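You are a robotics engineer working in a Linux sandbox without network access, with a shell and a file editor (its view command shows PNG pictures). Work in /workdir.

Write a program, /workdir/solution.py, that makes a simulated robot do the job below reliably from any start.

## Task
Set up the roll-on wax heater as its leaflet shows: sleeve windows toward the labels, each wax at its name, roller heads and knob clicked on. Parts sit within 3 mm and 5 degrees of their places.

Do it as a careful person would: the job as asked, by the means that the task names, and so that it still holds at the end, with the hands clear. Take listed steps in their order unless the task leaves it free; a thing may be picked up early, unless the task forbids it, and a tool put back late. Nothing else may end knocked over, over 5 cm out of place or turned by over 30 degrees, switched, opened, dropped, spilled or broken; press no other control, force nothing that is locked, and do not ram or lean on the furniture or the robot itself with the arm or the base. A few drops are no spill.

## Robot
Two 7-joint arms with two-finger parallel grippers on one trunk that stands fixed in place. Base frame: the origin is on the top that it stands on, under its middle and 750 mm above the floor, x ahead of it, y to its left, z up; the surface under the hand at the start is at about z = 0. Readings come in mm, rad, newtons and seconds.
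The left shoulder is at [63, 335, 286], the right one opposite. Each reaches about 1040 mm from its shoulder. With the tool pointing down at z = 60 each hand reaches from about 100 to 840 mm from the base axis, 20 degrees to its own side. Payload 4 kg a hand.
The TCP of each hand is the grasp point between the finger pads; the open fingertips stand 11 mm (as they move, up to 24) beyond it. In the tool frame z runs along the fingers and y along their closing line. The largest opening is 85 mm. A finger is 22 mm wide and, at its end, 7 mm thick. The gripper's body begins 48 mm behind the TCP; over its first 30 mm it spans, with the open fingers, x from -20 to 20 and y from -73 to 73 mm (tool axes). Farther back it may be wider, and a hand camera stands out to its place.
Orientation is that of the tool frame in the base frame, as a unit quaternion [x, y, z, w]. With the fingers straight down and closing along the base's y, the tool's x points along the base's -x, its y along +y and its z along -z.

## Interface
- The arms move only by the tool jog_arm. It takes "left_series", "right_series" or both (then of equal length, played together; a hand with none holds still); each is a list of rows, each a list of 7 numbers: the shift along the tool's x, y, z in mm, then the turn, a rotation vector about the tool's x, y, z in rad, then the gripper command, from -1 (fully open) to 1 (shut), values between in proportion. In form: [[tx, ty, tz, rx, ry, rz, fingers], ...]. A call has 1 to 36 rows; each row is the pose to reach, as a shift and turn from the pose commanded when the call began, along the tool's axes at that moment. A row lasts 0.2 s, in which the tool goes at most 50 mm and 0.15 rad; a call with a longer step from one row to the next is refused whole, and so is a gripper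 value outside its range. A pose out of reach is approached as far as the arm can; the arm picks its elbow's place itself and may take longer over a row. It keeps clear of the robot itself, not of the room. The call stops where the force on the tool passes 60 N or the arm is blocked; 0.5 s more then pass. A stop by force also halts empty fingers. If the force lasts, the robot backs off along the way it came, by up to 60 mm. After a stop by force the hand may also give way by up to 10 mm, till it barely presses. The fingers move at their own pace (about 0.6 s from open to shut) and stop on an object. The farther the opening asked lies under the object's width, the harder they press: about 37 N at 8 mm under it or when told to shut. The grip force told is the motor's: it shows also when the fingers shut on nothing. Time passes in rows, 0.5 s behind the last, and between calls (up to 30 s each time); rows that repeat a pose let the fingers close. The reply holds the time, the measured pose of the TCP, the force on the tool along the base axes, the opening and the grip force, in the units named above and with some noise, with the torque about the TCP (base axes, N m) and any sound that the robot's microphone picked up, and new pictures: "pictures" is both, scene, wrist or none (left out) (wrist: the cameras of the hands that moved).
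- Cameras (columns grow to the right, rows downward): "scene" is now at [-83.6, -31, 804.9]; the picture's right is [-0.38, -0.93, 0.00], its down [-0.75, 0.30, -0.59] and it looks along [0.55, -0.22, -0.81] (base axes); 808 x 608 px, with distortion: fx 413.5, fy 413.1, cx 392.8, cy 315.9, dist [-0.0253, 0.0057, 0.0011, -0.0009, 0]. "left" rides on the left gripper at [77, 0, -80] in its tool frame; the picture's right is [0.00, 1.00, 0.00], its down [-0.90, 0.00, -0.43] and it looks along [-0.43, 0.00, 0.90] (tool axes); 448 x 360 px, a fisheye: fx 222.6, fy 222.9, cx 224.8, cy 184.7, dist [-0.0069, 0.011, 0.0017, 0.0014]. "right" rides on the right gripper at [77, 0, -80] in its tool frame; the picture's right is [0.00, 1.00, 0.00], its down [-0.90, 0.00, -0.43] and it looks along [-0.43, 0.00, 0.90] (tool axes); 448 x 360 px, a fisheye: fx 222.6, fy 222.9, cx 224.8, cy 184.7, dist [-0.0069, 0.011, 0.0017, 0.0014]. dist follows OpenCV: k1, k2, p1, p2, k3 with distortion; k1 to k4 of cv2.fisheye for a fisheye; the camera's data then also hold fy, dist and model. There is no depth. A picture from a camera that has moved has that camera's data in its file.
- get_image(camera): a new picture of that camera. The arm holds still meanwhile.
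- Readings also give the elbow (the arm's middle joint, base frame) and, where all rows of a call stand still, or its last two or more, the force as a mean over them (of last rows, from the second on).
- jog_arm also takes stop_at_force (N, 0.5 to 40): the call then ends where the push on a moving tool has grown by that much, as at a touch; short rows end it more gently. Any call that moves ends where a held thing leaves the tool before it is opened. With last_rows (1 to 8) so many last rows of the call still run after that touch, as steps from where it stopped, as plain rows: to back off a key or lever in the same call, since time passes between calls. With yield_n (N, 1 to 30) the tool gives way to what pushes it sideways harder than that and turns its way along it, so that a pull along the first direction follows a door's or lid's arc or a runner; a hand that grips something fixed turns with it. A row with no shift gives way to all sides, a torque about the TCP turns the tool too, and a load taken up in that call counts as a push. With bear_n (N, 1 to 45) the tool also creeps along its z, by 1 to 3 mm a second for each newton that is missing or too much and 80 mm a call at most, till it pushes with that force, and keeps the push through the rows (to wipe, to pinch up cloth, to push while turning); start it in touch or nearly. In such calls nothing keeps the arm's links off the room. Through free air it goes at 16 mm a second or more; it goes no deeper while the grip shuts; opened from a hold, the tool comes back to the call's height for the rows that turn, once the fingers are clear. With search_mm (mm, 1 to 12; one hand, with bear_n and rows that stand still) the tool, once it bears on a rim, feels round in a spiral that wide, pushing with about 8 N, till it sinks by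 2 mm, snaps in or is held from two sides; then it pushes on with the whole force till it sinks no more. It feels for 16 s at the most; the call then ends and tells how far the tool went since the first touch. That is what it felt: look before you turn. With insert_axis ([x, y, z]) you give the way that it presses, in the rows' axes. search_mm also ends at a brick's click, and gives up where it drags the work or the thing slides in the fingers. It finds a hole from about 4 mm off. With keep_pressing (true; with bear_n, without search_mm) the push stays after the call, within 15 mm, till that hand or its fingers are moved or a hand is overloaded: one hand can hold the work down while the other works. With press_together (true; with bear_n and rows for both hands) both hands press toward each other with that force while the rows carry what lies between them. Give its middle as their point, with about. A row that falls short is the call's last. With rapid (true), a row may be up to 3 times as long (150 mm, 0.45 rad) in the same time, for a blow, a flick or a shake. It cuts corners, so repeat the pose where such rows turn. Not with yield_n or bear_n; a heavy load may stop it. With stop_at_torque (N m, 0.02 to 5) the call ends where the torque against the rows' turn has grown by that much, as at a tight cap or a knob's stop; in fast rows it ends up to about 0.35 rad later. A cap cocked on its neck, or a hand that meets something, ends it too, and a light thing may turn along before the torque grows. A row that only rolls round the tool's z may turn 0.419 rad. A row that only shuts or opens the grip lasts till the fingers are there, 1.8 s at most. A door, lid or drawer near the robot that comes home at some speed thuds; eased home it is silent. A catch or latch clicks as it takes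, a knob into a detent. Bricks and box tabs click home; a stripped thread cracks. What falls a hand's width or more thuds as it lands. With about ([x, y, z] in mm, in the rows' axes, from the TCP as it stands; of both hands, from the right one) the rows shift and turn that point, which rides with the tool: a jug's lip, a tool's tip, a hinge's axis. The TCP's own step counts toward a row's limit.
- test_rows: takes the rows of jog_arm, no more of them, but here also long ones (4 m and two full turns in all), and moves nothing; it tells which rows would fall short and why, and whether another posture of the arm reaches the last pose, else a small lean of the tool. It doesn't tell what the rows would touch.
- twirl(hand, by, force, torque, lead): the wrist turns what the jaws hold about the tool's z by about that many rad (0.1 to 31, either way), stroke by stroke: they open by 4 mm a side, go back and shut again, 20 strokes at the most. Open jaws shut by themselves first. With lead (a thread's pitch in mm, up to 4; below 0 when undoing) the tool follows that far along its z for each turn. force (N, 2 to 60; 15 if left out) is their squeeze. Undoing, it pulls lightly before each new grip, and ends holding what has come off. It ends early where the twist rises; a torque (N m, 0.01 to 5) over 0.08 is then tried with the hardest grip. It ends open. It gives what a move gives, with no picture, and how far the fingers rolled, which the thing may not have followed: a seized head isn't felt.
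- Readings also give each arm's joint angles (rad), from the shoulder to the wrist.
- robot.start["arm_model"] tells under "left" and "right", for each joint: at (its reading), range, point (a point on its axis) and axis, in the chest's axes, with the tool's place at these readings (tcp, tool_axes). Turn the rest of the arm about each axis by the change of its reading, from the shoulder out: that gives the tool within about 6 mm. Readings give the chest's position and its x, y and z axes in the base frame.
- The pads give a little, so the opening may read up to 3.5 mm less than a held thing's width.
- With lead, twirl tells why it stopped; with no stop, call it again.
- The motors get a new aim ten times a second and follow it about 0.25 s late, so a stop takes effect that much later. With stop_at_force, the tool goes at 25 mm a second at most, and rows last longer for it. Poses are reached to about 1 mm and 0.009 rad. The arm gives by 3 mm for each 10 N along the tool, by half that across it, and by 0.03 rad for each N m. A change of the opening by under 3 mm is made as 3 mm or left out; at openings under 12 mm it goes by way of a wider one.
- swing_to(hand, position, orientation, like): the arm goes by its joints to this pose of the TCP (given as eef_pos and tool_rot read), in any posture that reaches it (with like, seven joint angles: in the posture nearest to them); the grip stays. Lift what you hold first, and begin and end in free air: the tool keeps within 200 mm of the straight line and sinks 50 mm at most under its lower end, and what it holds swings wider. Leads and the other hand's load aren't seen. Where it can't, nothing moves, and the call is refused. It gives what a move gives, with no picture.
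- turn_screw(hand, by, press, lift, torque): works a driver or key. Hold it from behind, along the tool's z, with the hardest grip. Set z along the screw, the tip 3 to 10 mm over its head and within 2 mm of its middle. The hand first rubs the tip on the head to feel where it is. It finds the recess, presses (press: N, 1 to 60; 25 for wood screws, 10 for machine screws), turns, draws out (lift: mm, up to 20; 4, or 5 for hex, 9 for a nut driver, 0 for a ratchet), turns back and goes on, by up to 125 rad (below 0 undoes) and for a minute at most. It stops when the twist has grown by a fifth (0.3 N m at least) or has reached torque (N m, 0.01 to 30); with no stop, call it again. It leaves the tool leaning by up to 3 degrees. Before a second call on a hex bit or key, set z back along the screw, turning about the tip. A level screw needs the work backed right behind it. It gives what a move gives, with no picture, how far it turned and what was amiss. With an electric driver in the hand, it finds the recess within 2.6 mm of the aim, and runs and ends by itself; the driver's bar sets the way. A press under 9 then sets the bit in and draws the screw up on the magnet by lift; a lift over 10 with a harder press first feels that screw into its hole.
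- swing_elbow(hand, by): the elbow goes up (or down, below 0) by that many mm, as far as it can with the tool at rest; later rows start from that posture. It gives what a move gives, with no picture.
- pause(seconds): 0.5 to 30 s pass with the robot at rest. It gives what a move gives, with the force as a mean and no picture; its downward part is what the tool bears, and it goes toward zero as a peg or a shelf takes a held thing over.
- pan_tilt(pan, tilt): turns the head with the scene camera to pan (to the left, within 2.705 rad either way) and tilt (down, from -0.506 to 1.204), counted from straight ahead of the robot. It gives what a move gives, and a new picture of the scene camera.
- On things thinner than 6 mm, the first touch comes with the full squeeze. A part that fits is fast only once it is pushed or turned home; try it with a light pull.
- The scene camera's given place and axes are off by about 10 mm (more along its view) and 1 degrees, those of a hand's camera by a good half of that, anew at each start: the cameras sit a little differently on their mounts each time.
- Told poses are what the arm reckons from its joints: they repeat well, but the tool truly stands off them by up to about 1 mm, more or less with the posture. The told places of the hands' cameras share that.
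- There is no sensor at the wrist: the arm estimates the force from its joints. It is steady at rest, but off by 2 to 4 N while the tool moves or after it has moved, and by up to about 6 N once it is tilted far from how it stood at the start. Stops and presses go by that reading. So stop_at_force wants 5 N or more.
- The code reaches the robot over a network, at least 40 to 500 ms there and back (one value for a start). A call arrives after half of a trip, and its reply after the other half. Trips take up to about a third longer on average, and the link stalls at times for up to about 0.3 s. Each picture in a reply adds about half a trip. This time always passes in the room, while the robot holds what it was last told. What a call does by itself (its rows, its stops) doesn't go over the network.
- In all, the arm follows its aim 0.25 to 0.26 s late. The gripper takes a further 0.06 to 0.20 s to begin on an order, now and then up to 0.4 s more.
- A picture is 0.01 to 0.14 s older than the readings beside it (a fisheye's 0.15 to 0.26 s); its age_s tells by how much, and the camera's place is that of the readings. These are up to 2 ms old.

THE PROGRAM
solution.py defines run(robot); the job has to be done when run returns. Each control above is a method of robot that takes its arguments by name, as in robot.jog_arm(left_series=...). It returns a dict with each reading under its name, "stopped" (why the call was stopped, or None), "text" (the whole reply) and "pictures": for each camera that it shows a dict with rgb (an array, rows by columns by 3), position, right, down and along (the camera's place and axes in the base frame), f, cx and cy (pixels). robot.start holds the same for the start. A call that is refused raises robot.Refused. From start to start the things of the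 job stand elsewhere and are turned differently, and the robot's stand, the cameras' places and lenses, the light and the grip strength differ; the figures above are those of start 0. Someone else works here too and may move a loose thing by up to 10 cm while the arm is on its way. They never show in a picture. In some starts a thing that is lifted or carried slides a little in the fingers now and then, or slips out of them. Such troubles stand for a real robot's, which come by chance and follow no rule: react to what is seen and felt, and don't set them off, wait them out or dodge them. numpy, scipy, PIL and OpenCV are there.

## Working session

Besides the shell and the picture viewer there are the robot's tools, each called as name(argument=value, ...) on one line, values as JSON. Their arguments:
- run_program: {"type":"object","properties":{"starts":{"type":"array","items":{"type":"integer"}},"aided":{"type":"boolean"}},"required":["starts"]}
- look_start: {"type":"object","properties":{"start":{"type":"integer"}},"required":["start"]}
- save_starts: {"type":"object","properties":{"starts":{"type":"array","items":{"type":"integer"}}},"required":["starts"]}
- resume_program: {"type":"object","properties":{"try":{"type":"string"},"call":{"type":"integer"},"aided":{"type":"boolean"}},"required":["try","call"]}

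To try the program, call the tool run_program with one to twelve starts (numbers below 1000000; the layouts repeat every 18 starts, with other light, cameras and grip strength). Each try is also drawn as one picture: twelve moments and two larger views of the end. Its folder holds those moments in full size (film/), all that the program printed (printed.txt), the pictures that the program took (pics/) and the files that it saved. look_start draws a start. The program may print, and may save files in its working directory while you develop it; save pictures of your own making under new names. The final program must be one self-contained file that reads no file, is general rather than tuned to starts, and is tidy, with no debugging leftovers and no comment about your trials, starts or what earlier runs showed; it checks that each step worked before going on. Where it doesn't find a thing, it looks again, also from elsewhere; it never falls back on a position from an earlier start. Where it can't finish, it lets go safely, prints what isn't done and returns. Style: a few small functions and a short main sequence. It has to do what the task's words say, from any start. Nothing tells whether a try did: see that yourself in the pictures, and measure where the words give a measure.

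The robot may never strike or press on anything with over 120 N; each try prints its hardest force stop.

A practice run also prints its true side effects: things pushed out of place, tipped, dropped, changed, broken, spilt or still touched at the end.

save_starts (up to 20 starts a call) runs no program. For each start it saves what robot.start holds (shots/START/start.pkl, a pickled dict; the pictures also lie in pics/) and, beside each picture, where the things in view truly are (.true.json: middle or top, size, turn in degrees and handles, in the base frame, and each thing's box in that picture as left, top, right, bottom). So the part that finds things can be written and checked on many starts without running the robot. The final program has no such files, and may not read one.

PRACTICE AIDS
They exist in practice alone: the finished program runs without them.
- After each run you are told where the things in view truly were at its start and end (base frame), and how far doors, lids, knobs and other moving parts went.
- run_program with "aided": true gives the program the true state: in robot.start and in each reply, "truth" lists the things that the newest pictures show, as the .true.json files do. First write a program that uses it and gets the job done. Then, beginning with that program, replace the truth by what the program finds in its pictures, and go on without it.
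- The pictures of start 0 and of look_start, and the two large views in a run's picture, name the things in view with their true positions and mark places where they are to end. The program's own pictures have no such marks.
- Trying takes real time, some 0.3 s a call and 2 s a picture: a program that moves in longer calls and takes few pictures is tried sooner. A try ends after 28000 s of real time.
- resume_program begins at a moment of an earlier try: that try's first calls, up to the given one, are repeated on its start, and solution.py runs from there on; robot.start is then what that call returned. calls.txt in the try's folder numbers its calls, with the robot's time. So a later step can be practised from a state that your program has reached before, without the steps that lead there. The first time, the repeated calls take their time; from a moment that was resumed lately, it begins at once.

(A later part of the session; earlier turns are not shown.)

View /workdir/tmp/a.png

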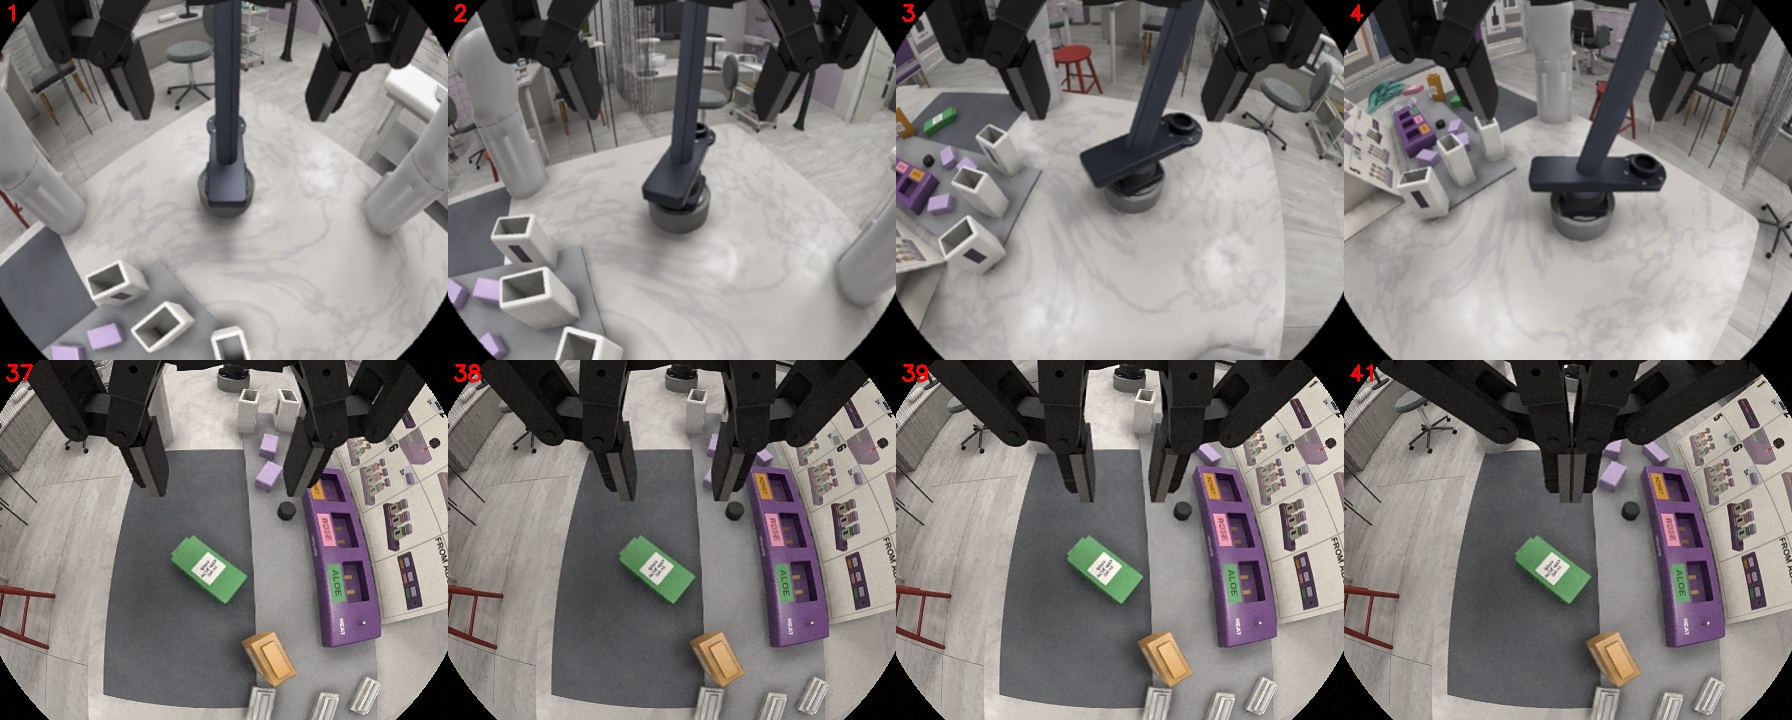

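View /workdir/tmp/b.png

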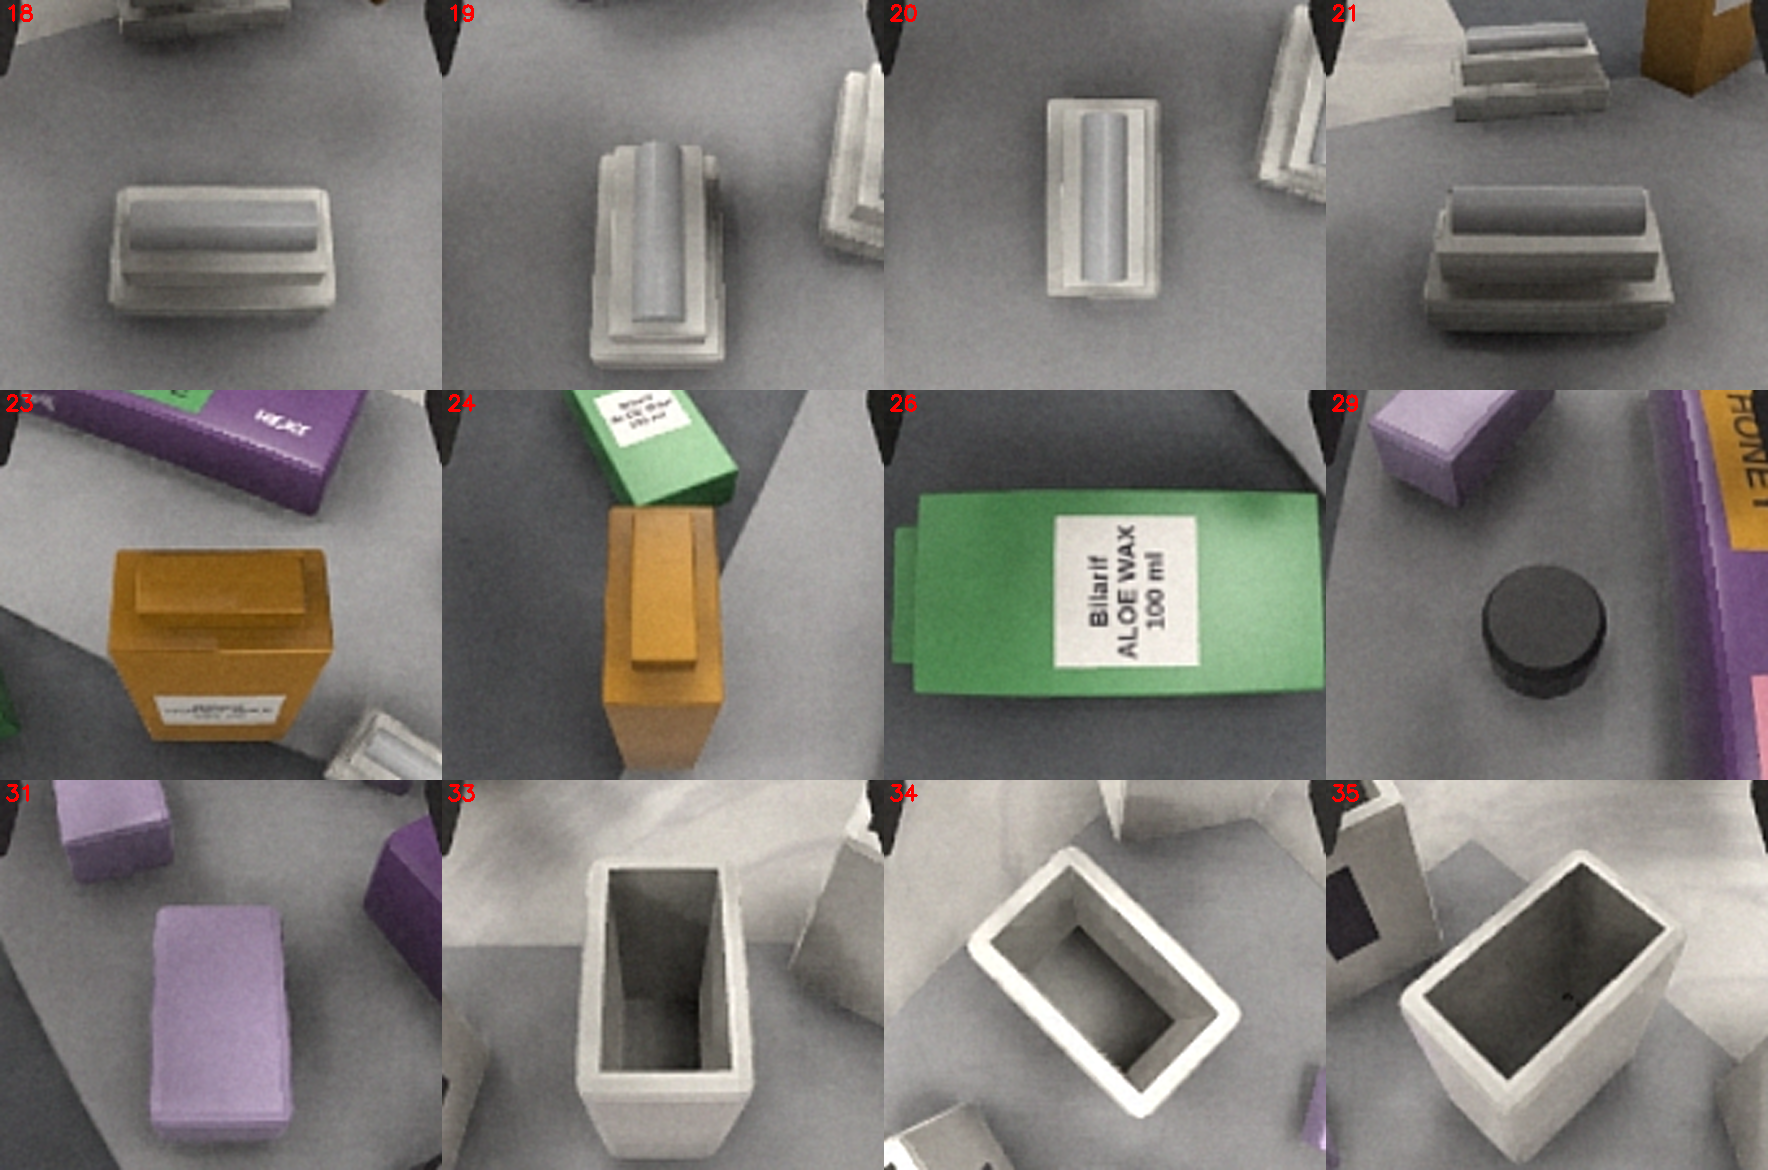

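```bash
cd /workdir; cat > dev/meas.py <<'EOF'
import numpy as np, cv2, pickle, sys
from scipy.spatial.transform import Rotation as Rot
from scipy.ndimage import map_coordinates
def frame(R=np.eye(3),p=(0,0,0)):
    T=np.eye(4); T[:3,:3]=R; T[:3,3]=p; return T
def tw(v): return frame(Rot.from_rotvec(v[3:]).as_matrix(),v[:3])
def mv(T,P): return P@T[:3,:3].T+T[:3,3]
inv=np.linalg.inv
def U(v): return v/np.maximum(np.linalg.norm(v,axis=-1,keepdims=True),1e-9)
class View:
    def __init__(s,rep,side):
        c=rep['pictures'][side]; s.c=c; s.rgb=c['rgb']; s.told=frame(np.column_stack([c['right'],c['down'],c['along']]),c['position']); s.T=s.told.copy(); s.k=np.zeros(3)
        l=np.log(cv2.GaussianBlur(s.rgb.astype(np.float32),(0,0),.6)+25); s.im=np.sqrt(cv2.GaussianBlur(s.rgb.astype(np.float32),(0,0),.6)*0+1)*cv2.GaussianBlur(s.rgb.astype(np.float32),(0,0),.6)/100
        s.side=side
    def project(s,P,T=None,k=None):
        Q=mv(inv(s.T if T is None else T),P); c=s.c; k=s.k if k is None else k
        r=np.hypot(Q[...,0],Q[...,1])+1e-9; t=np.arctan2(r,Q[...,2]); d=c['dist']
        td=t*(1+d[0]*t**2+d[1]*t**4+d[2]*t**6+d[3]*t**8)*(1+k[0])
        return np.stack([c['f']*td*Q[...,0]/r+c['cx']+k[1],c['fy']*td*Q[...,1]/r+c['cy']+k[2]],-1)
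E3=np.eye(3)
def box(size,c,r,n,only=None):
    out=[];h=np.array(size)/2.
    for a in range(3):
        if only is not None and a not in only: continue
        b,d=(a+1)%3,(a+2)%3
        for sb in(-1,1):
            for sd in(-1,1):
                for u in (np.arange(n[a])+.5)/n[a]*2-1:
                    out.append([*(np.array(c)+E3[a]*u*(h[a]-2.5)+E3[b]*sb*(h[b]-r)+E3[d]*sd*(h[d]-r)),*E3[a],*(E3[b]*sb),*(E3[d]*sd),r])
    return out
def rect(size,c,ax,sg,n):
    out=[];h=np.array(size)/2.;N=E3[ax]*sg
    for a in range(3):
        if a==ax: continue
        b=3-a-ax
        for sb in(-1,1):
            for u in (np.arange(n)+.5)/n*2-1: out.append([*(np.array(c)+E3[a]*u*(h[a]-1)+E3[b]*sb*h[b]),*E3[a],*N,*N,0])
    return out
def disc(rad,c,r,sg,n=24):
    return [[c[0]+(rad-r)*np.cos(a),c[1]+(rad-r)*np.sin(a),c[2]-sg*r,-np.sin(a),np.cos(a),0,np.cos(a),np.sin(a),0,0,0,sg,r] for a in np.arange(n)*2*np.pi/n]
def up(sx,sy,z0,z1,x=0,y=0): return (sx,sy,z1-z0),(x,y,(z0+z1)/2)
def shape(kind,P):
    if kind=='dock':
        e=box(*up(P['dl'],P['dw'],0,P['dh']),P['dr'],(30,10,2)); S=[up(P['dl'],P['dw'],0,P['dh'])]
        for i in range(3):
            e+=rect((P['pl'],P['pw'],0),(P['px%d'%i],P['py'],P['dh']),2,1,8)+rect((P['ll'],P['lw'],0),(P['lx%d'%i],P['ly'],P['dh']+P['lz']),2,1,8)
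            for sx in(-1,1): e+=[x[:12]+[-1] for x in rect((P['gl'],P['gw'],0),(P['px%d'%i]+sx*P['gx'],P['py'],P['gz']),2,1,2)]
        e+=box(*up(P['sd'],P['sd'],P['dh'],47,P['sx'],P['sy']),P['sd']/2,(0,0,6))+disc(P['sd']/2,(P['sx'],P['sy'],47),0.3,1,8)
    if kind=='sleeve':
        S=[up(P['sl'],P['sw'],0,88)]; e=box(*S[0],P['sr'],(8,6,8))+rect((P['il'],P['iw'],0),(0,0,88),2,1,8)+rect((P['wl'],0,P['wh']),(0,-19,P['wz']),1,-1,5)
    if kind=='cart':
        S=[up(P['cl'],P['cw'],0,P['ch']),up(P['nl'],P['nw'],P['ch'],P['nh'])]; e=box(*S[0],P['cr'],(8,5,12))+box(*S[1],.3,(8,4,1))
        for sg in(-1,1): e+=rect((P['tl'],0,P['th']),(0,13*sg,P['tz']),1,sg,6)
    if kind=='head':
        S=[up(P['hl'],P['hw'],0,P['hh']),up(P['ml'],P['mw'],P['hh'],P['mh'])]; e=box(*S[0],P['hr'],(8,5,1))+box(*S[1],.3,(8,4,1))+box((P['rl'],2*P['rr'],2*P['rr']),(0,0,P['rz']),P['rr'],(8,0,0))
        S.append(((P['rl'],P['rr']*1.5,P['rr']*1.5),(0,0,P['rz'])))
    if kind=='cover':
        S=[up(P['vl'],P['vw'],0,24)]; e=box(*S[0],P['vr'],(8,5,4))
    if kind=='knob':
        S=[up(21,21,0,19)]; e=disc(P['kd']/2,(0,0,19),P['kr'],1)+disc(P['kd']/2,(0,0,0),P['kr'],-1)+box(*up(P['kd'],P['kd'],0,19),P['kd']/2,(0,0,4))
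    return np.array(e,float),S
def place(e,T,C):
    c=mv(inv(T),C); d=U(c-e[:,:3]); a=(d*e[:,6:9]).sum(1); b=(d*e[:,9:12]).sum(1); sil=a*b<0; r=np.maximum(e[:,12],0)
    m=U(e[:,6:9]*np.where(sil,abs(b),1)[:,None]+e[:,9:12]*np.where(sil,abs(a),1)[:,None])
    ok=(np.maximum(a,b)>.15)&(sil|(r<1.0))&(np.minimum(abs(a),abs(b))>.08)
    return mv(T,e[:,:3]+m*r[:,None]),e[:,3:6]@T[:3,:3].T,ok
def hidden(X,C,boxes,sh=.8):
    h=np.zeros(len(X),bool)
    for T,size in boxes:
        I=inv(T); x=mv(I,X); d=mv(I,C)-x+1e-9; hs=np.array(size)/2-sh
        t0=(-hs-x)/d; t1=(hs-x)/d; lo=np.minimum(t0,t1).max(1); hi=np.maximum(t0,t1).min(1)
        h|=(hi>np.maximum(lo,0))&(lo>0.002)&(lo<1)
    return h
P=dict(dl=310,dw=90,dh=35,dr=3,pl=64,pw=40,px0=-105,px1=-25,px2=55,py=10,ll=60,lw=22,lx0=-105,lx1=-25,lx2=55,ly=-27,lz=0.2,gl=6,gw=14,gx=12,gz=11,sd=6,sx=128,sy=10,
 sl=62,sw=38,sr=2.5,il=53,iw=29,wl=20,wh=34,wz=55,cl=50,cw=26,ch=104,cr=.5,nl=36,nw=14,nh=110,tl=38,th=34,tz=52,hl=56,hw=32,hh=10,hr=1.5,ml=48,mw=22,mh=20,rl=44,rr=6,rz=23,vl=56,vw=32,vr=2.5,kd=30,kr=2)
def pose(x,y,z,yaw,rx=0): return frame(Rot.from_euler('xz',[rx,yaw],degrees=True).as_matrix(),(x,y,z))
objs=[['dock',pose(496,-281,8,-45)],['sleeve',pose(237,-81,8,-45)],['sleeve',pose(187,-156,8,122)],['cart',pose(505,-488,8,-19)],['cart',pose(368,-451,13,-84,90)@frame(p=(0,0,-55))],
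 ['head',pose(642,-492,8,-63)],['head',pose(689,-437,8,-79)],['cover',pose(325,-254,8,103)],['cover',pose(272,-185,8,-62)],['knob',pose(392,-288,8,0)]]
L=pickle.load(open('runs/004_start0/log.pkl','rb'))
views=[View(r,s) for t,s,r in L if s=='right' and t!='fingers']
def ortho(v,T,z,w,h,sc):
    x,y=np.meshgrid(np.arange(-w,w,1/sc),np.arange(h,-h,-1/sc)); uv=v.project(mv(T,np.stack([x,y,x*0+z],-1))).astype(np.float32)
    return cv2.remap(v.rgb,uv[...,0],uv[...,1],cv2.INTER_CUBIC)
if __name__=='__main__':
    ims=[]
    for i in (1,2,3):
        im=ortho(views[i],objs[0][1],35,170,55,4).copy()
        for x in range(-160,161,20): cv2.line(im,((x+170)*4,0),((x+170)*4,10),(255,0,0)); cv2.putText(im,str(x),((x+170)*4-10,22),0,.4,(255,255,0))
        for y in range(-50,51,10): cv2.line(im,(0,(55-y)*4),(30,(55-y)*4),(255,0,0)); cv2.putText(im,str(y),(30,(55-y)*4),0,.4,(255,255,0))
        ims.append(im)
    cv2.imwrite('tmp/a.png',np.vstack(ims)[...,::-1])
EOF
python3 dev/meas.py
```

```text
(no output)
```

View /workdir/tmp/a.png

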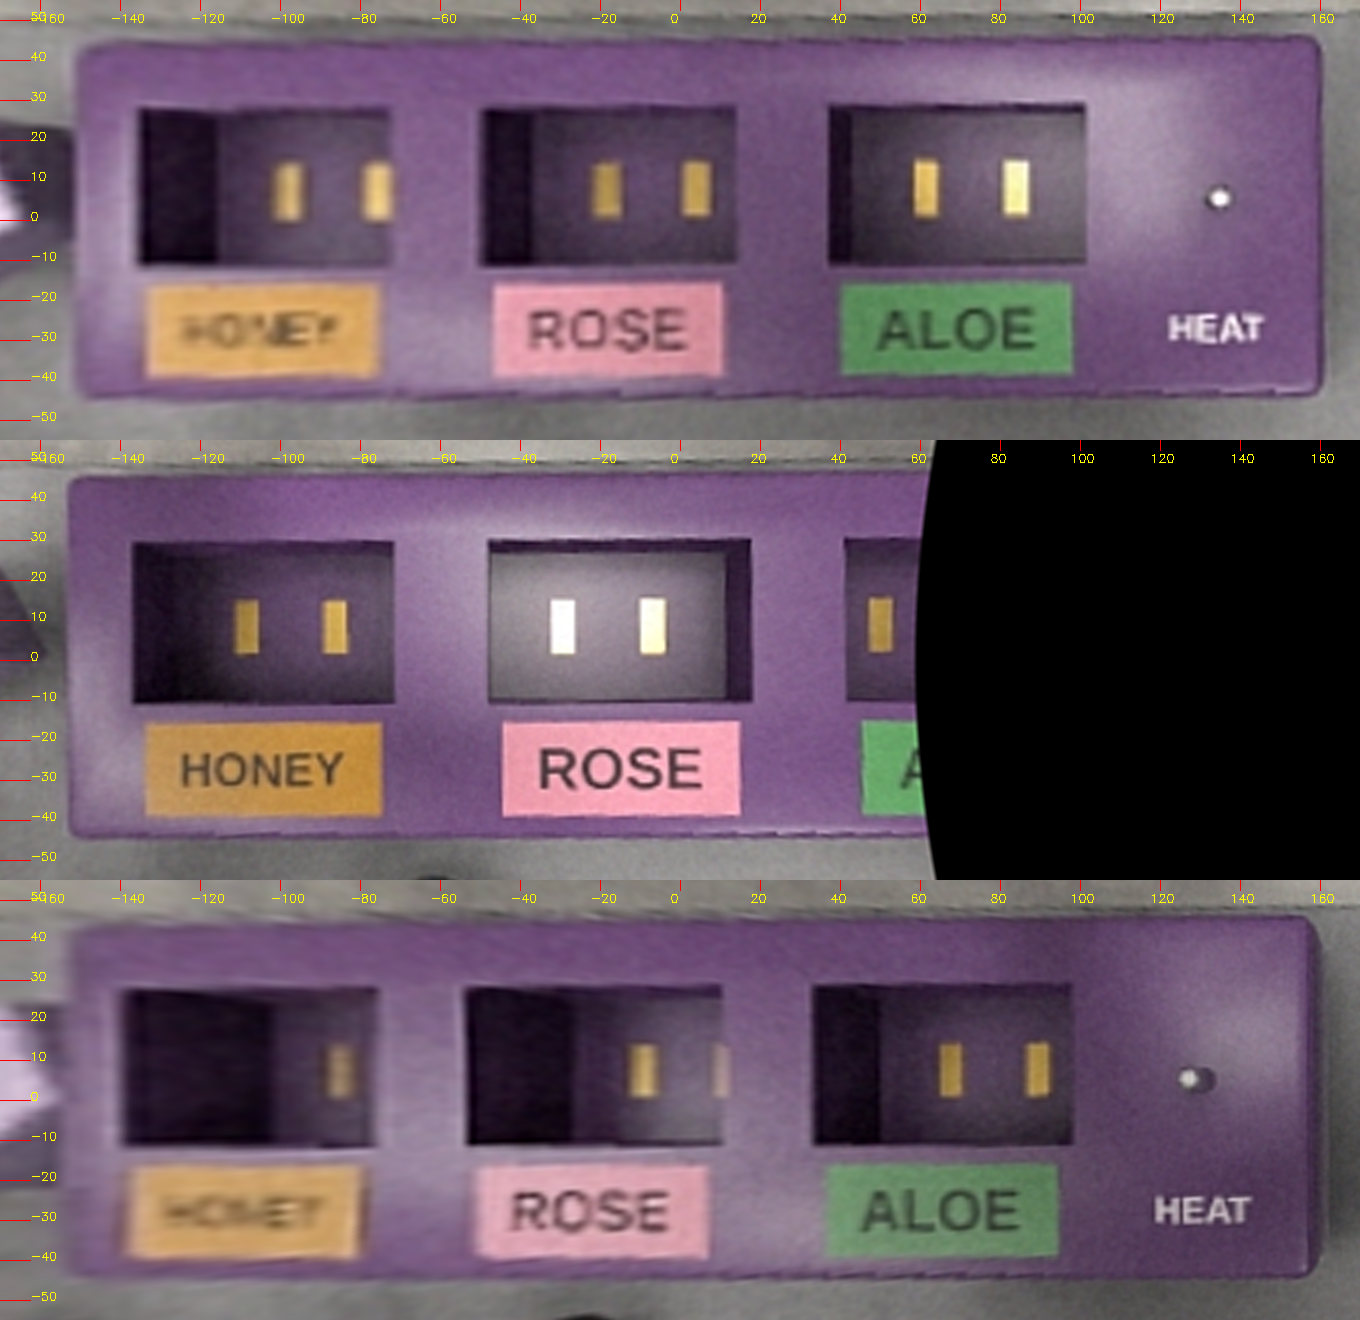

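```bash
cd /workdir; cat > dev/meas2.py <<'EOF'
exec(open('dev/meas.py').read().split("if __name__")[0])
P.update(px0=-110,px1=-22,px2=66,lx0=-110,lx1=-22,lx2=66,py=8,ly=-28,pl=65,pw=41,ll=60,lw=24,sx=130,sy=5,gw=16)
mount=np.eye(4); K=np.zeros(3)
def measure(v,X,t,rng):
    uv=v.project(X); d=U(v.project(X+t*.5)-uv); n=np.stack([-d[:,1],d[:,0]],1)
    s=np.arange(-rng-1,rng+1.01,.5); pts=uv[:,None,None]+n[:,None,None]*s[None,:,None,None]+d[:,None,None]*np.array([-1,0,1.])[None,None,:,None]
    pts=pts.reshape(len(X),-1,2).astype(np.float32)
    I=cv2.remap(v.im,pts[...,0],pts[...,1],cv2.INTER_CUBIC).reshape(len(X),len(s),3,3).mean(2)
    g=np.linalg.norm(I[:,2:]-I[:,:-2],axis=2); s=s[1:-1]
    pk=(g[:,1:-1]>=g[:,2:])&(g[:,1:-1]>g[:,:-2]); w=pk*np.sqrt(g[:,1:-1])*np.exp(-.5*(s[1:-1]/rng*1.3)**2)
    k=w.argmax(1)+1; i=np.arange(len(X)); a,b,c=g[i,k-1],g[i,k],g[i,k+1]
    off=s[k]+.25*(a-c)/np.minimum(a-2*b+c,-1e-6)
    return uv+n*off[:,None],n,np.clip(b/.15,0,1)*(w.max(1)>0)*(b>.04)
fixed={'dl','dw','sl','sw','cl','cw','vl','vw','hl','hw','kd','lz','nh'}
names=[k for k in P if k not in fixed]
vd=np.zeros((len(views),3))
for it,rng in enumerate([7,6,5,4,3,2.5,2,2,1.5,1.5,1.5,1.5,1.5,1.5]):
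    N=9+6*len(objs)+len(names)+3*len(views); H=np.zeros((N,N)); B=np.zeros(N); st={}
    sh={k:shape(k,P) for k,_ in objs}; dsh={}
    for j,nm in enumerate(names):
        for k in sh:
            e=shape(k,{**P,nm:P[nm]+.1})[0]
            if abs(e-sh[k][0]).max()>0: dsh.setdefault(k,[]).append((j,e))
    boxes=[(T@frame(p=c),size) for k,T in objs for size,c in sh[k][1]]
    for vi,v in enumerate(views):
        v.T=frame(p=vd[vi])@v.told@mount; v.k=K; C=v.T[:3,3]; v.dr=[]
        for oi,(k,T) in enumerate(objs):
            if k!='dock' and (it<4 or np.linalg.norm(T[:3,3]-C)>290): continue
            if k=='dock' and np.linalg.norm(T[:3,3]-C)>400: continue
            e=sh[k][0]; X,t,ok=place(e,T,C); uv=v.project(X)
            ok&=(uv[:,1]>8)&(uv[:,1]<225+50*(abs(uv[:,0]-224)<60))&(np.hypot(uv[:,0]-224,uv[:,1]-184)<215)
            inner=e[:,12]<0; c=mv(inv(T),C)
            if k=='dock':
                hit=e[:,:3]+(c-e[:,:3])*((P['dh']-e[:,2])/(c[2]-e[:,2]))[:,None]
                ok&=~inner|((abs(hit[:,1]-P['py'])<18)&(np.min([abs(hit[:,0]-P['px%d'%i]) for i in range(3)],0)<30))&(it>3)
            ok&=~hidden(X,C,boxes)|inner
            if ok.sum()<5: continue
            X=X[ok]; m,n,w=measure(v,X,t[ok],rng); f=lambda uv:((uv-m)*n).sum(1); r=f(v.project(X))
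            w=w/(1+(r/(rng/3))**2); J=np.zeros((len(X),N))
            for a in range(6):
                d=np.zeros(6); d[a]=1e-2 if a<3 else 1e-4
                J[:,a]=(f(v.project(X,v.T@tw(d)))-r)/d[a]
                J[:,9+6*oi+a]=(f(v.project(mv(T@tw(d)@inv(T),X)))-r)/d[a]
                if a<3:
                    J[:,6+a]=(f(v.project(X,k=K+E3[a]*1e-3))-r)/1e-3
                    J[:,N-3*len(views)+3*vi+a]=(f(v.project(X-E3[a]*.01))-r)/.01
            for j,e2 in dsh.get(k,[]): J[:,9+6*len(objs)+j]=(f(v.project(place(e2,T,C)[0][ok]))-r)/.1
            H+=J.T@(J*w[:,None]); B-=J.T@(w*r); st.setdefault(k,[]).extend(r[w>.1]); v.dr.append((v.project(X),m,w))
    pri=np.r_[[.01]*3,[100]*3,[1e9 if it<7 else 100,1e6,1e6],[.01,.01,.01,10,10,10]*len(objs),[1e4 if it<3 else .3]*len(names),[3]*3*len(views)]
    B[N-3*len(views):]-=3*vd.ravel()
    d=np.linalg.solve(H+np.diag(pri),B); mount=mount@tw(d[:6]); K=K+d[6:9]; vd+=d[N-3*len(views):].reshape(-1,3)
    for oi,o in enumerate(objs): o[1]=o[1]@tw(d[9+6*oi:15+6*oi])
    for j,nm in enumerate(names): P[nm]+=d[9+6*len(objs)+j]
    if it%4==1: print(it,{k:round(float(np.std(r)),2) for k,r in st.items()},mount[:3,3].round(2),Rot.from_matrix(mount[:3,:3]).as_rotvec(degrees=True).round(2),K.round(4))
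print({k:round(float(v),2) for k,v in P.items()})
for k,T in objs: print(k,T[:3,3].round(2),Rot.from_matrix(T[:3,:3]).as_euler('xyz',degrees=True).round(2))
print('view offsets',vd.std(0).round(2),abs(vd).max(0).round(2))
pickle.dump((mount,K,P,objs),open('tmp/meas.pkl','wb'))
r=L[6][2]; Tt=frame(Rot.from_quat(r['right_tool_rot']).as_matrix(),r['right_eef_pos']); print((inv(Tt)@views[1].told).round(3),(inv(Tt)@views[1].told@mount).round(3))
ims=[]
for i in [3,13,16,18,21,24,26,29]:
    v=views[i]; im=cv2.resize(v.rgb[...,::-1],None,fx=3,fy=3,interpolation=cv2.INTER_CUBIC)
    for uv,m,w in v.dr:
        for a,b,c in zip(uv,m,w): cv2.circle(im,tuple(int(x) for x in a*3+1.5),1,(0,0,255) if c>.3 else (255,0,0),-1)
    ims.append(im[330:780,450:900][::-1,::-1])
cv2.imwrite('tmp/a.png',np.vstack([np.hstack(ims[:4]),np.hstack(ims[4:])]))
EOF
time python3 dev/meas2.py
```

```text
1 {'dock': 1.95} [ 0.1  -1.02  1.79] [-0.42  0.07  0.19] [ 0. -0. -0.]
5 {'dock': 0.64, 'cart': 1.09, 'cover': 1.19, 'knob': 1.23, 'head': 1.06, 'sleeve': 0.99} [ 1.06 -1.98  4.7 ] [-0.61 -0.13  0.22] [ 0. -0. -0.]
9 {'dock': 0.36, 'cart': 0.53, 'cover': 0.68, 'knob': 0.71, 'head': 0.63, 'sleeve': 0.46} [ 1.44 -1.81  5.42] [-0.59 -0.19  0.19] [ 0.0028 -0.     -0.    ]
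13 {'dock': 0.35, 'cart': 0.39, 'cover': 0.65, 'knob': 0.67, 'head': 0.58, 'sleeve': 0.39} [ 1.85 -1.73  5.62] [-0.6  -0.28  0.18] [ 0.005 -0.    -0.   ]
{'dl': 310.0, 'dw': 90.0, 'dh': 36.14, 'dr': 4.68, 'pl': 63.47, 'pw': 39.35, 'px0': -105.81, 'px1': -20.14, 'px2': 65.36, 'py': 8.01, 'll': 56.55, 'lw': 22.35, 'lx0': -105.87, 'lx1': -20.15, 'lx2': 65.31, 'ly': -27.25, 'lz': 0.2, 'gl': 6.29, 'gw': 14.33, 'gx': 12.09, 'gz': 16.12, 'sd': 3.59, 'sx': 128.64, 'sy': 3.94, 'sl': 62.0, 'sw': 38.0, 'sr': 3.31, 'il': 52.25, 'iw': 27.58, 'wl': 18.25, 'wh': 42.83, 'wz': 51.64, 'cl': 50.0, 'cw': 26.0, 'ch': 102.34, 'cr': 0.94, 'nl': 36.18, 'nw': 13.45, 'nh': 110.0, 'tl': 36.42, 'th': 34.51, 'tz': 49.98, 'hl': 56.0, 'hw': 32.0, 'hh': 9.97, 'hr': 0.3, 'ml': 49.41, 'mw': 21.71, 'mh': 20.06, 'rl': 43.99, 'rr': 5.91, 'rz': 21.97, 'vl': 56.0, 'vw': 32.0, 'vr': 4.1, 'kd': 30.0, 'kr': 1.9}
dock [ 495.99 -281.92    6.37] [ -0.13  -0.21 -44.97]
sleeve [236.96 -81.33   5.78] [  0.53  -0.56 -44.98]
sleeve [ 186.05 -157.1     6.24] [ -0.46   0.73 121.81]
cart [ 504.63 -488.81    7.17] [ -0.1   -0.08 -18.94]
cart [ 422.6  -446.55   12.1 ] [ 90.07  -0.21 -84.03]
head [ 641.54 -492.      8.25] [  0.14  -2.14 -63.7 ]
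head [ 688.52 -437.57    8.25] [ -0.88  -0.59 -78.81]
cover [ 324.17 -252.51    7.18] [  2.08  -3.34 101.53]
cover [ 270.82 -184.22    4.2 ] [ 3.000e-02  5.930e+00 -6.353e+01]
knob [ 390.31 -289.04    5.58] [ -6.7    5.65 -22.05]
view offsets [0.68 0.83 0.51] [1.69 2.69 1.44]Traceback (most recent call last):
  File "/workdir/dev/meas2.py", line 59, in <module>
    r=L[6][2]; Tt=frame(Rot.from_quat(r['right_tool_rot']).as_matrix(),r['right_eef_pos']); print((inv(Tt)@views[1].told).round(3),(inv(Tt)@views[1].told@mount).round(3))
                                      ~^^^^^^^^^^^^^^^^^^
KeyError: 'right_tool_rot'

real	0m13.639s
user	0m20.150s
sys	0m0.195s
```

View /workdir/tmp/a.png

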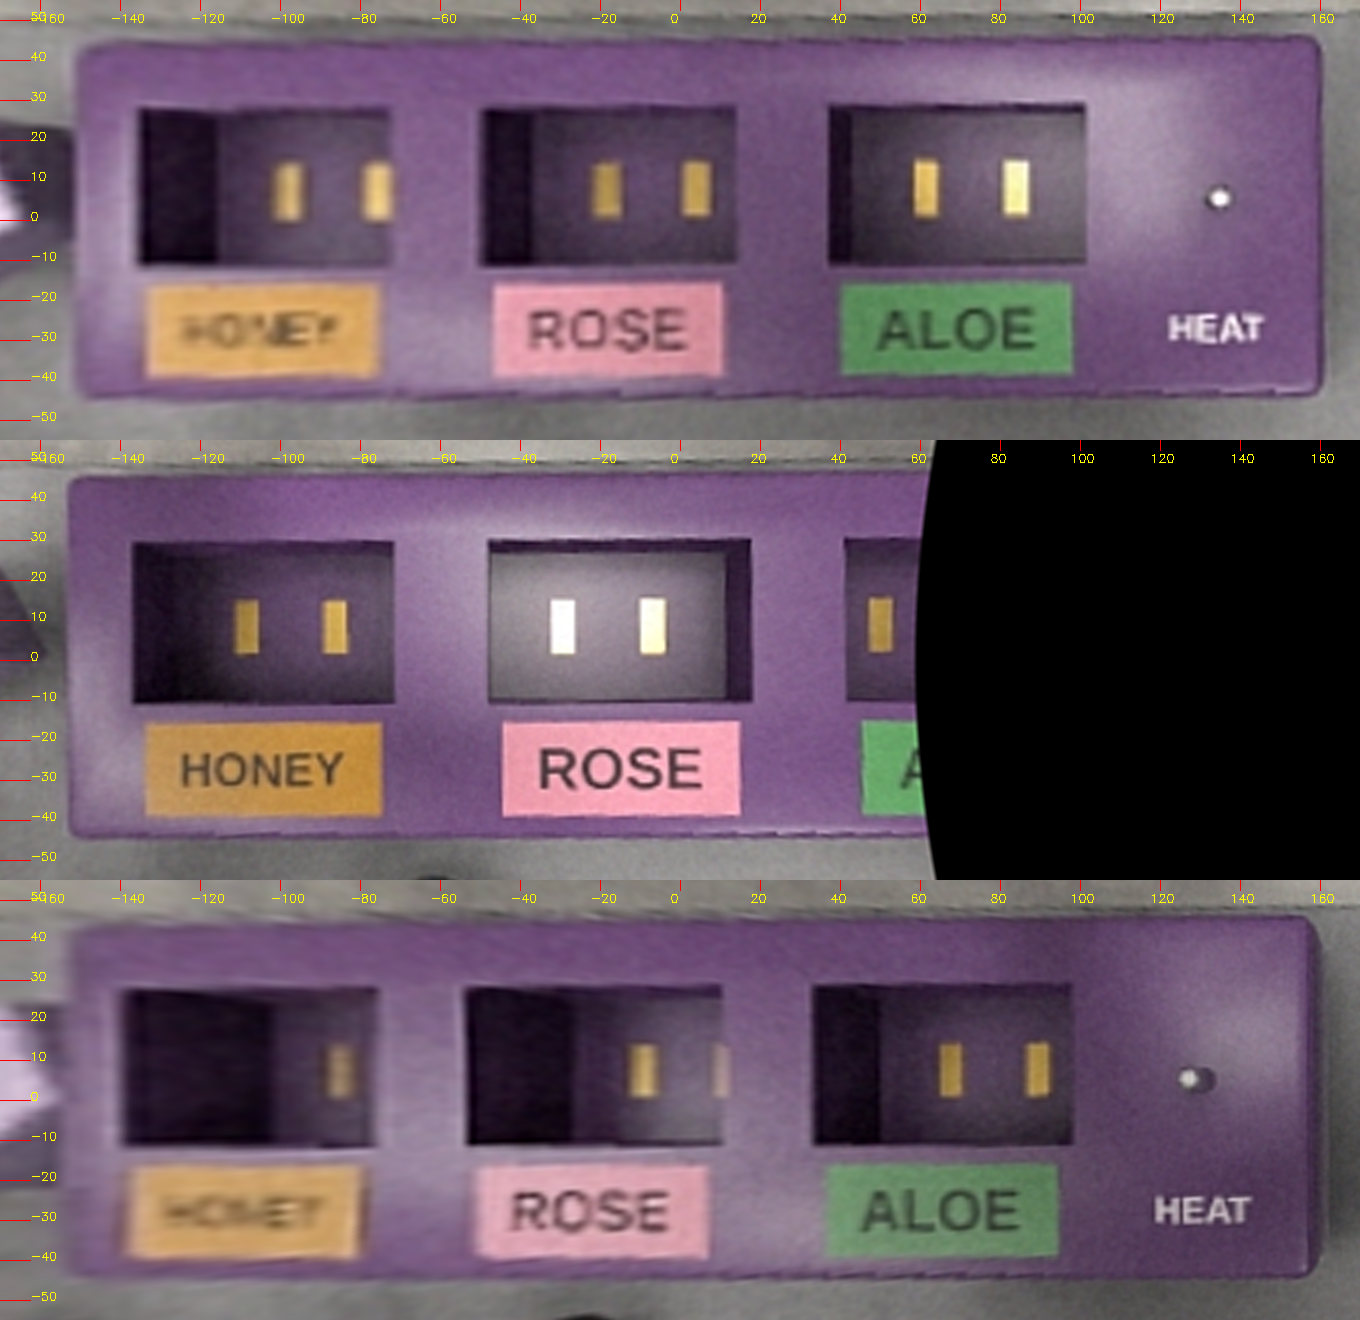

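```bash
cd /workdir; sed -i '/^r=L\[6\]/d' dev/meas2.py; sed -i 's/^P.update(px0.*/P.update(px0=-106,px1=-20,px2=66,lx0=-106,lx1=-20,lx2=66,py=8,ly=-27,pl=64,pw=40,ll=57,lw=23,sx=129,sy=4,gw=14,gz=16,dh=36,ch=102,ml=50,rz=22.5,wl=18,wh=43,wz=52,tl=36,tz=50,il=52,iw=28); fixed0={"sd"}/; s/^fixed={/fixed={"sd",/; s/^mount=np.eye(4)/mount=tw(np.r_[1.5,-1.8,5.4,np.radians([-.6,-.2,.2])])/; s/\[7,6,5,4,3,2.5,2,2,1.5,1.5,1.5,1.5,1.5,1.5\]/[3,3,3,3,3,2.5,2,2,1.5,1.5,1.5,1.5,1.5,1.5,1.5,1.5,1.5,1.5]/' dev/meas2.py; python3 dev/meas2.py; python3 -c "
import pickle
L=pickle.load(open('runs/004_start0/log.pkl','rb')); print(L[6][2].keys(), L[6][2]['text'])"
```

```text
1 {'dock': 0.71} [ 2.47 -0.53  3.12] [-0.71 -0.39  0.17] [ 0. -0. -0.]
5 {'dock': 0.36, 'cart': 0.49, 'cover': 0.55, 'knob': 0.28, 'head': 0.92, 'sleeve': 0.51} [ 2.33 -0.79  6.25] [-0.58 -0.35  0.24] [ 0. -0.  0.]
9 {'dock': 0.26, 'cart': 0.28, 'cover': 0.34, 'knob': 0.25, 'head': 0.54, 'sleeve': 0.28} [ 2.29 -0.82  5.93] [-0.57 -0.34  0.22] [ 0.002 -0.     0.   ]
13 {'dock': 0.25, 'cart': 0.28, 'cover': 0.35, 'knob': 0.25, 'head': 0.51, 'sleeve': 0.28} [ 2.29 -0.79  5.94] [-0.57 -0.35  0.22] [ 0.002 -0.     0.   ]
17 {'dock': 0.25, 'cart': 0.27, 'cover': 0.35, 'knob': 0.25, 'head': 0.51, 'sleeve': 0.27} [ 2.32 -0.83  6.08] [-0.57 -0.36  0.21] [ 0.0018 -0.      0.    ]
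{'dl': 310.0, 'dw': 90.0, 'dh': 36.26, 'dr': 5.4, 'pl': 63.04, 'pw': 39.06, 'px0': -104.95, 'px1': -19.94, 'px2': 65.07, 'py': 7.93, 'll': 56.17, 'lw': 22.14, 'lx0': -104.94, 'lx1': -19.93, 'lx2': 65.04, 'ly': -27.09, 'lz': 0.2, 'gl': 6.23, 'gw': 14.25, 'gx': 12.0, 'gz': 16.39, 'sd': 6.0, 'sx': 126.73, 'sy': 4.01, 'sl': 62.0, 'sw': 38.0, 'sr': 4.16, 'il': 51.14, 'iw': 27.06, 'wl': 18.03, 'wh': 42.62, 'wz': 52.1, 'cl': 50.0, 'cw': 26.0, 'ch': 102.23, 'cr': 1.3, 'nl': 35.37, 'nw': 13.46, 'nh': 110.0, 'tl': 36.26, 'th': 34.34, 'tz': 50.04, 'hl': 56.0, 'hw': 32.0, 'hh': 12.49, 'hr': 2.81, 'ml': 48.64, 'mw': 21.81, 'mh': 22.04, 'rl': 44.04, 'rr': 5.9, 'rz': 23.7, 'vl': 56.0, 'vw': 32.0, 'vr': 3.66, 'kd': 30.0, 'kr': 2.65}
dock [ 496.3  -282.03    7.92] [ -0.18  -0.08 -45.05]
sleeve [237.07 -81.54   8.02] [  0.16  -0.14 -45.11]
sleeve [ 186.78 -156.17    8.24] [ -0.21   0.31 121.56]
cart [ 504.64 -488.29    8.12] [-4.000e-02 -1.000e-02 -1.905e+01]
cart [ 422.98 -446.09   13.4 ] [ 90.21  -0.12 -84.03]
head [ 641.68 -492.85    8.12] [  0.07  -0.28 -63.58]
head [ 688.49 -437.47    7.76] [  0.29  -0.33 -79.01]
cover [ 324.14 -254.03    7.31] [  0.79  -0.92 103.1 ]
cover [ 272.11 -185.09    7.61] [ -0.32   0.46 -62.55]
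knob [ 391.72 -289.03    6.51] [-0.29  0.3   0.32]
view offsets [0.18 0.22 0.31] [0.35 0.57 0.64]
dict_keys(['stopped', 'text', 'taken', 'truth', 'pictures']) taken
```

View /workdir/tmp/a.png

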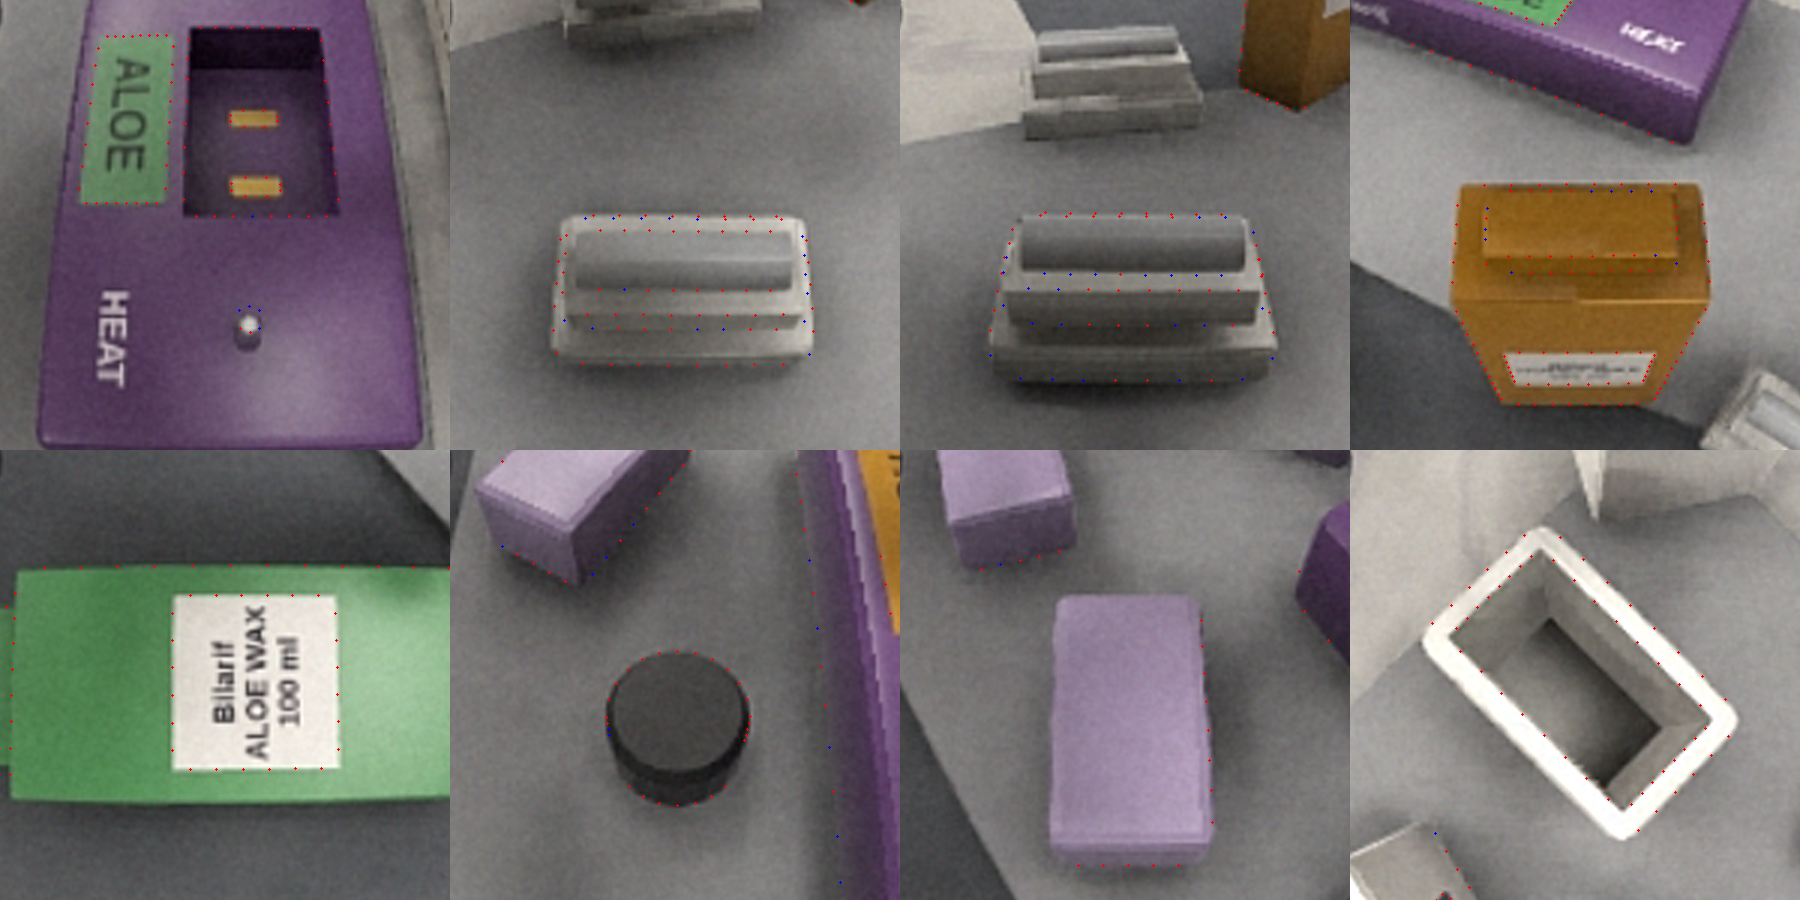

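```bash
cd /workdir; cat > dev/meas3.py <<'EOF'
exec(open('dev/meas.py').read().split("if __name__")[0])
import json
mount=pickle.load(open('tmp/meas.pkl','rb'))[0]
def load(f):
    c=json.load(open(f+'.json')); c['rgb']=cv2.imread(f+'.png')[...,::-1].copy(); return View({'pictures':{'x':c}},'x')
def draw(v,boxes,sc=1.5):
    im=cv2.resize(v.rgb[...,::-1],None,fx=sc,fy=sc,interpolation=cv2.INTER_CUBIC)
    for T,size in boxes:
        e=np.array(box(size,(0,0,0),0,(40,40,40))); uv=v.project(mv(T,e[:,:3]))
        for a in uv: cv2.circle(im,tuple(int(x) for x in (a+.5)*sc),1,(0,0,255),-1)
    return im[::-1,::-1]
def B(x0,x1,y0,y1,z0,z1): return frame(p=((x0+x1)/2,(y0+y1)/2,(z0+z1)/2)),(x1-x0,y1-y0,z1-z0)
mast=[B(-47,47,-47,47,0,50),B(-105,72,-25,25,95,125),B(-38,12,-18,18,125,780)]
ims=[draw(View(L[i][2],'left'),mast) for i in (1,3,4)]
def hand(g):
    tip=11+np.sqrt(57**2-(g/2-5)**2)-42.9; o=[B(-38,38,-42,42,-160,-60),B(-20,20,-45,45,-80,-48)]
    for s in(1,-1):
        f=lambda x,a,b,z0,z1:B(-x,x,*sorted((s*(g/2+a),s*(g/2+b))),z0,z1)
        o+=[f(11,0,8,tip-18,tip),f(11,0,14,tip-38,tip-18),f(18,-2,31,tip-85,tip-38)]
    return o
for i,g in ((5,85),(38,42),(40,17)):
    v=View(L[i][2],'right'); v.T=v.told@mount
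    toolT=v.told@inv(frame(np.array([[0,1,0],[-.9028,0,-.43],[-.43,0,.9028]]).T,(77.6,.9,-80.2)))
    ims.append(draw(v,[(toolT@T,s) for T,s in hand(g)[1:]]))
cv2.imwrite('tmp/a.png',np.vstack([np.hstack(ims[:3]),np.hstack(ims[3:])]))
ims=[]
for f in ('004','011'):
    v=load('runs/003_start0/pics/%s_right'%f); v.T=v.told@mount
    T=pose(571,-106,0,-46)@pose(0,-96.5,0,0,58)@frame(p=(0,155,0))
    im=ortho(v,T,0,240,190,1.7).copy()
    for x in range(-220,221,20): cv2.putText(im,'|'+str(x),(int((x+240)*1.7),12),0,.3,(255,0,0))
    for y in range(-180,181,20): cv2.putText(im,'_'+str(y+155),(0,int((190-y)*1.7)),0,.3,(255,0,0))
    ims.append(im)
cv2.imwrite('tmp/b.png',np.hstack(ims)[...,::-1])
EOF
python3 dev/meas3.py
```

```text
(no output)
```

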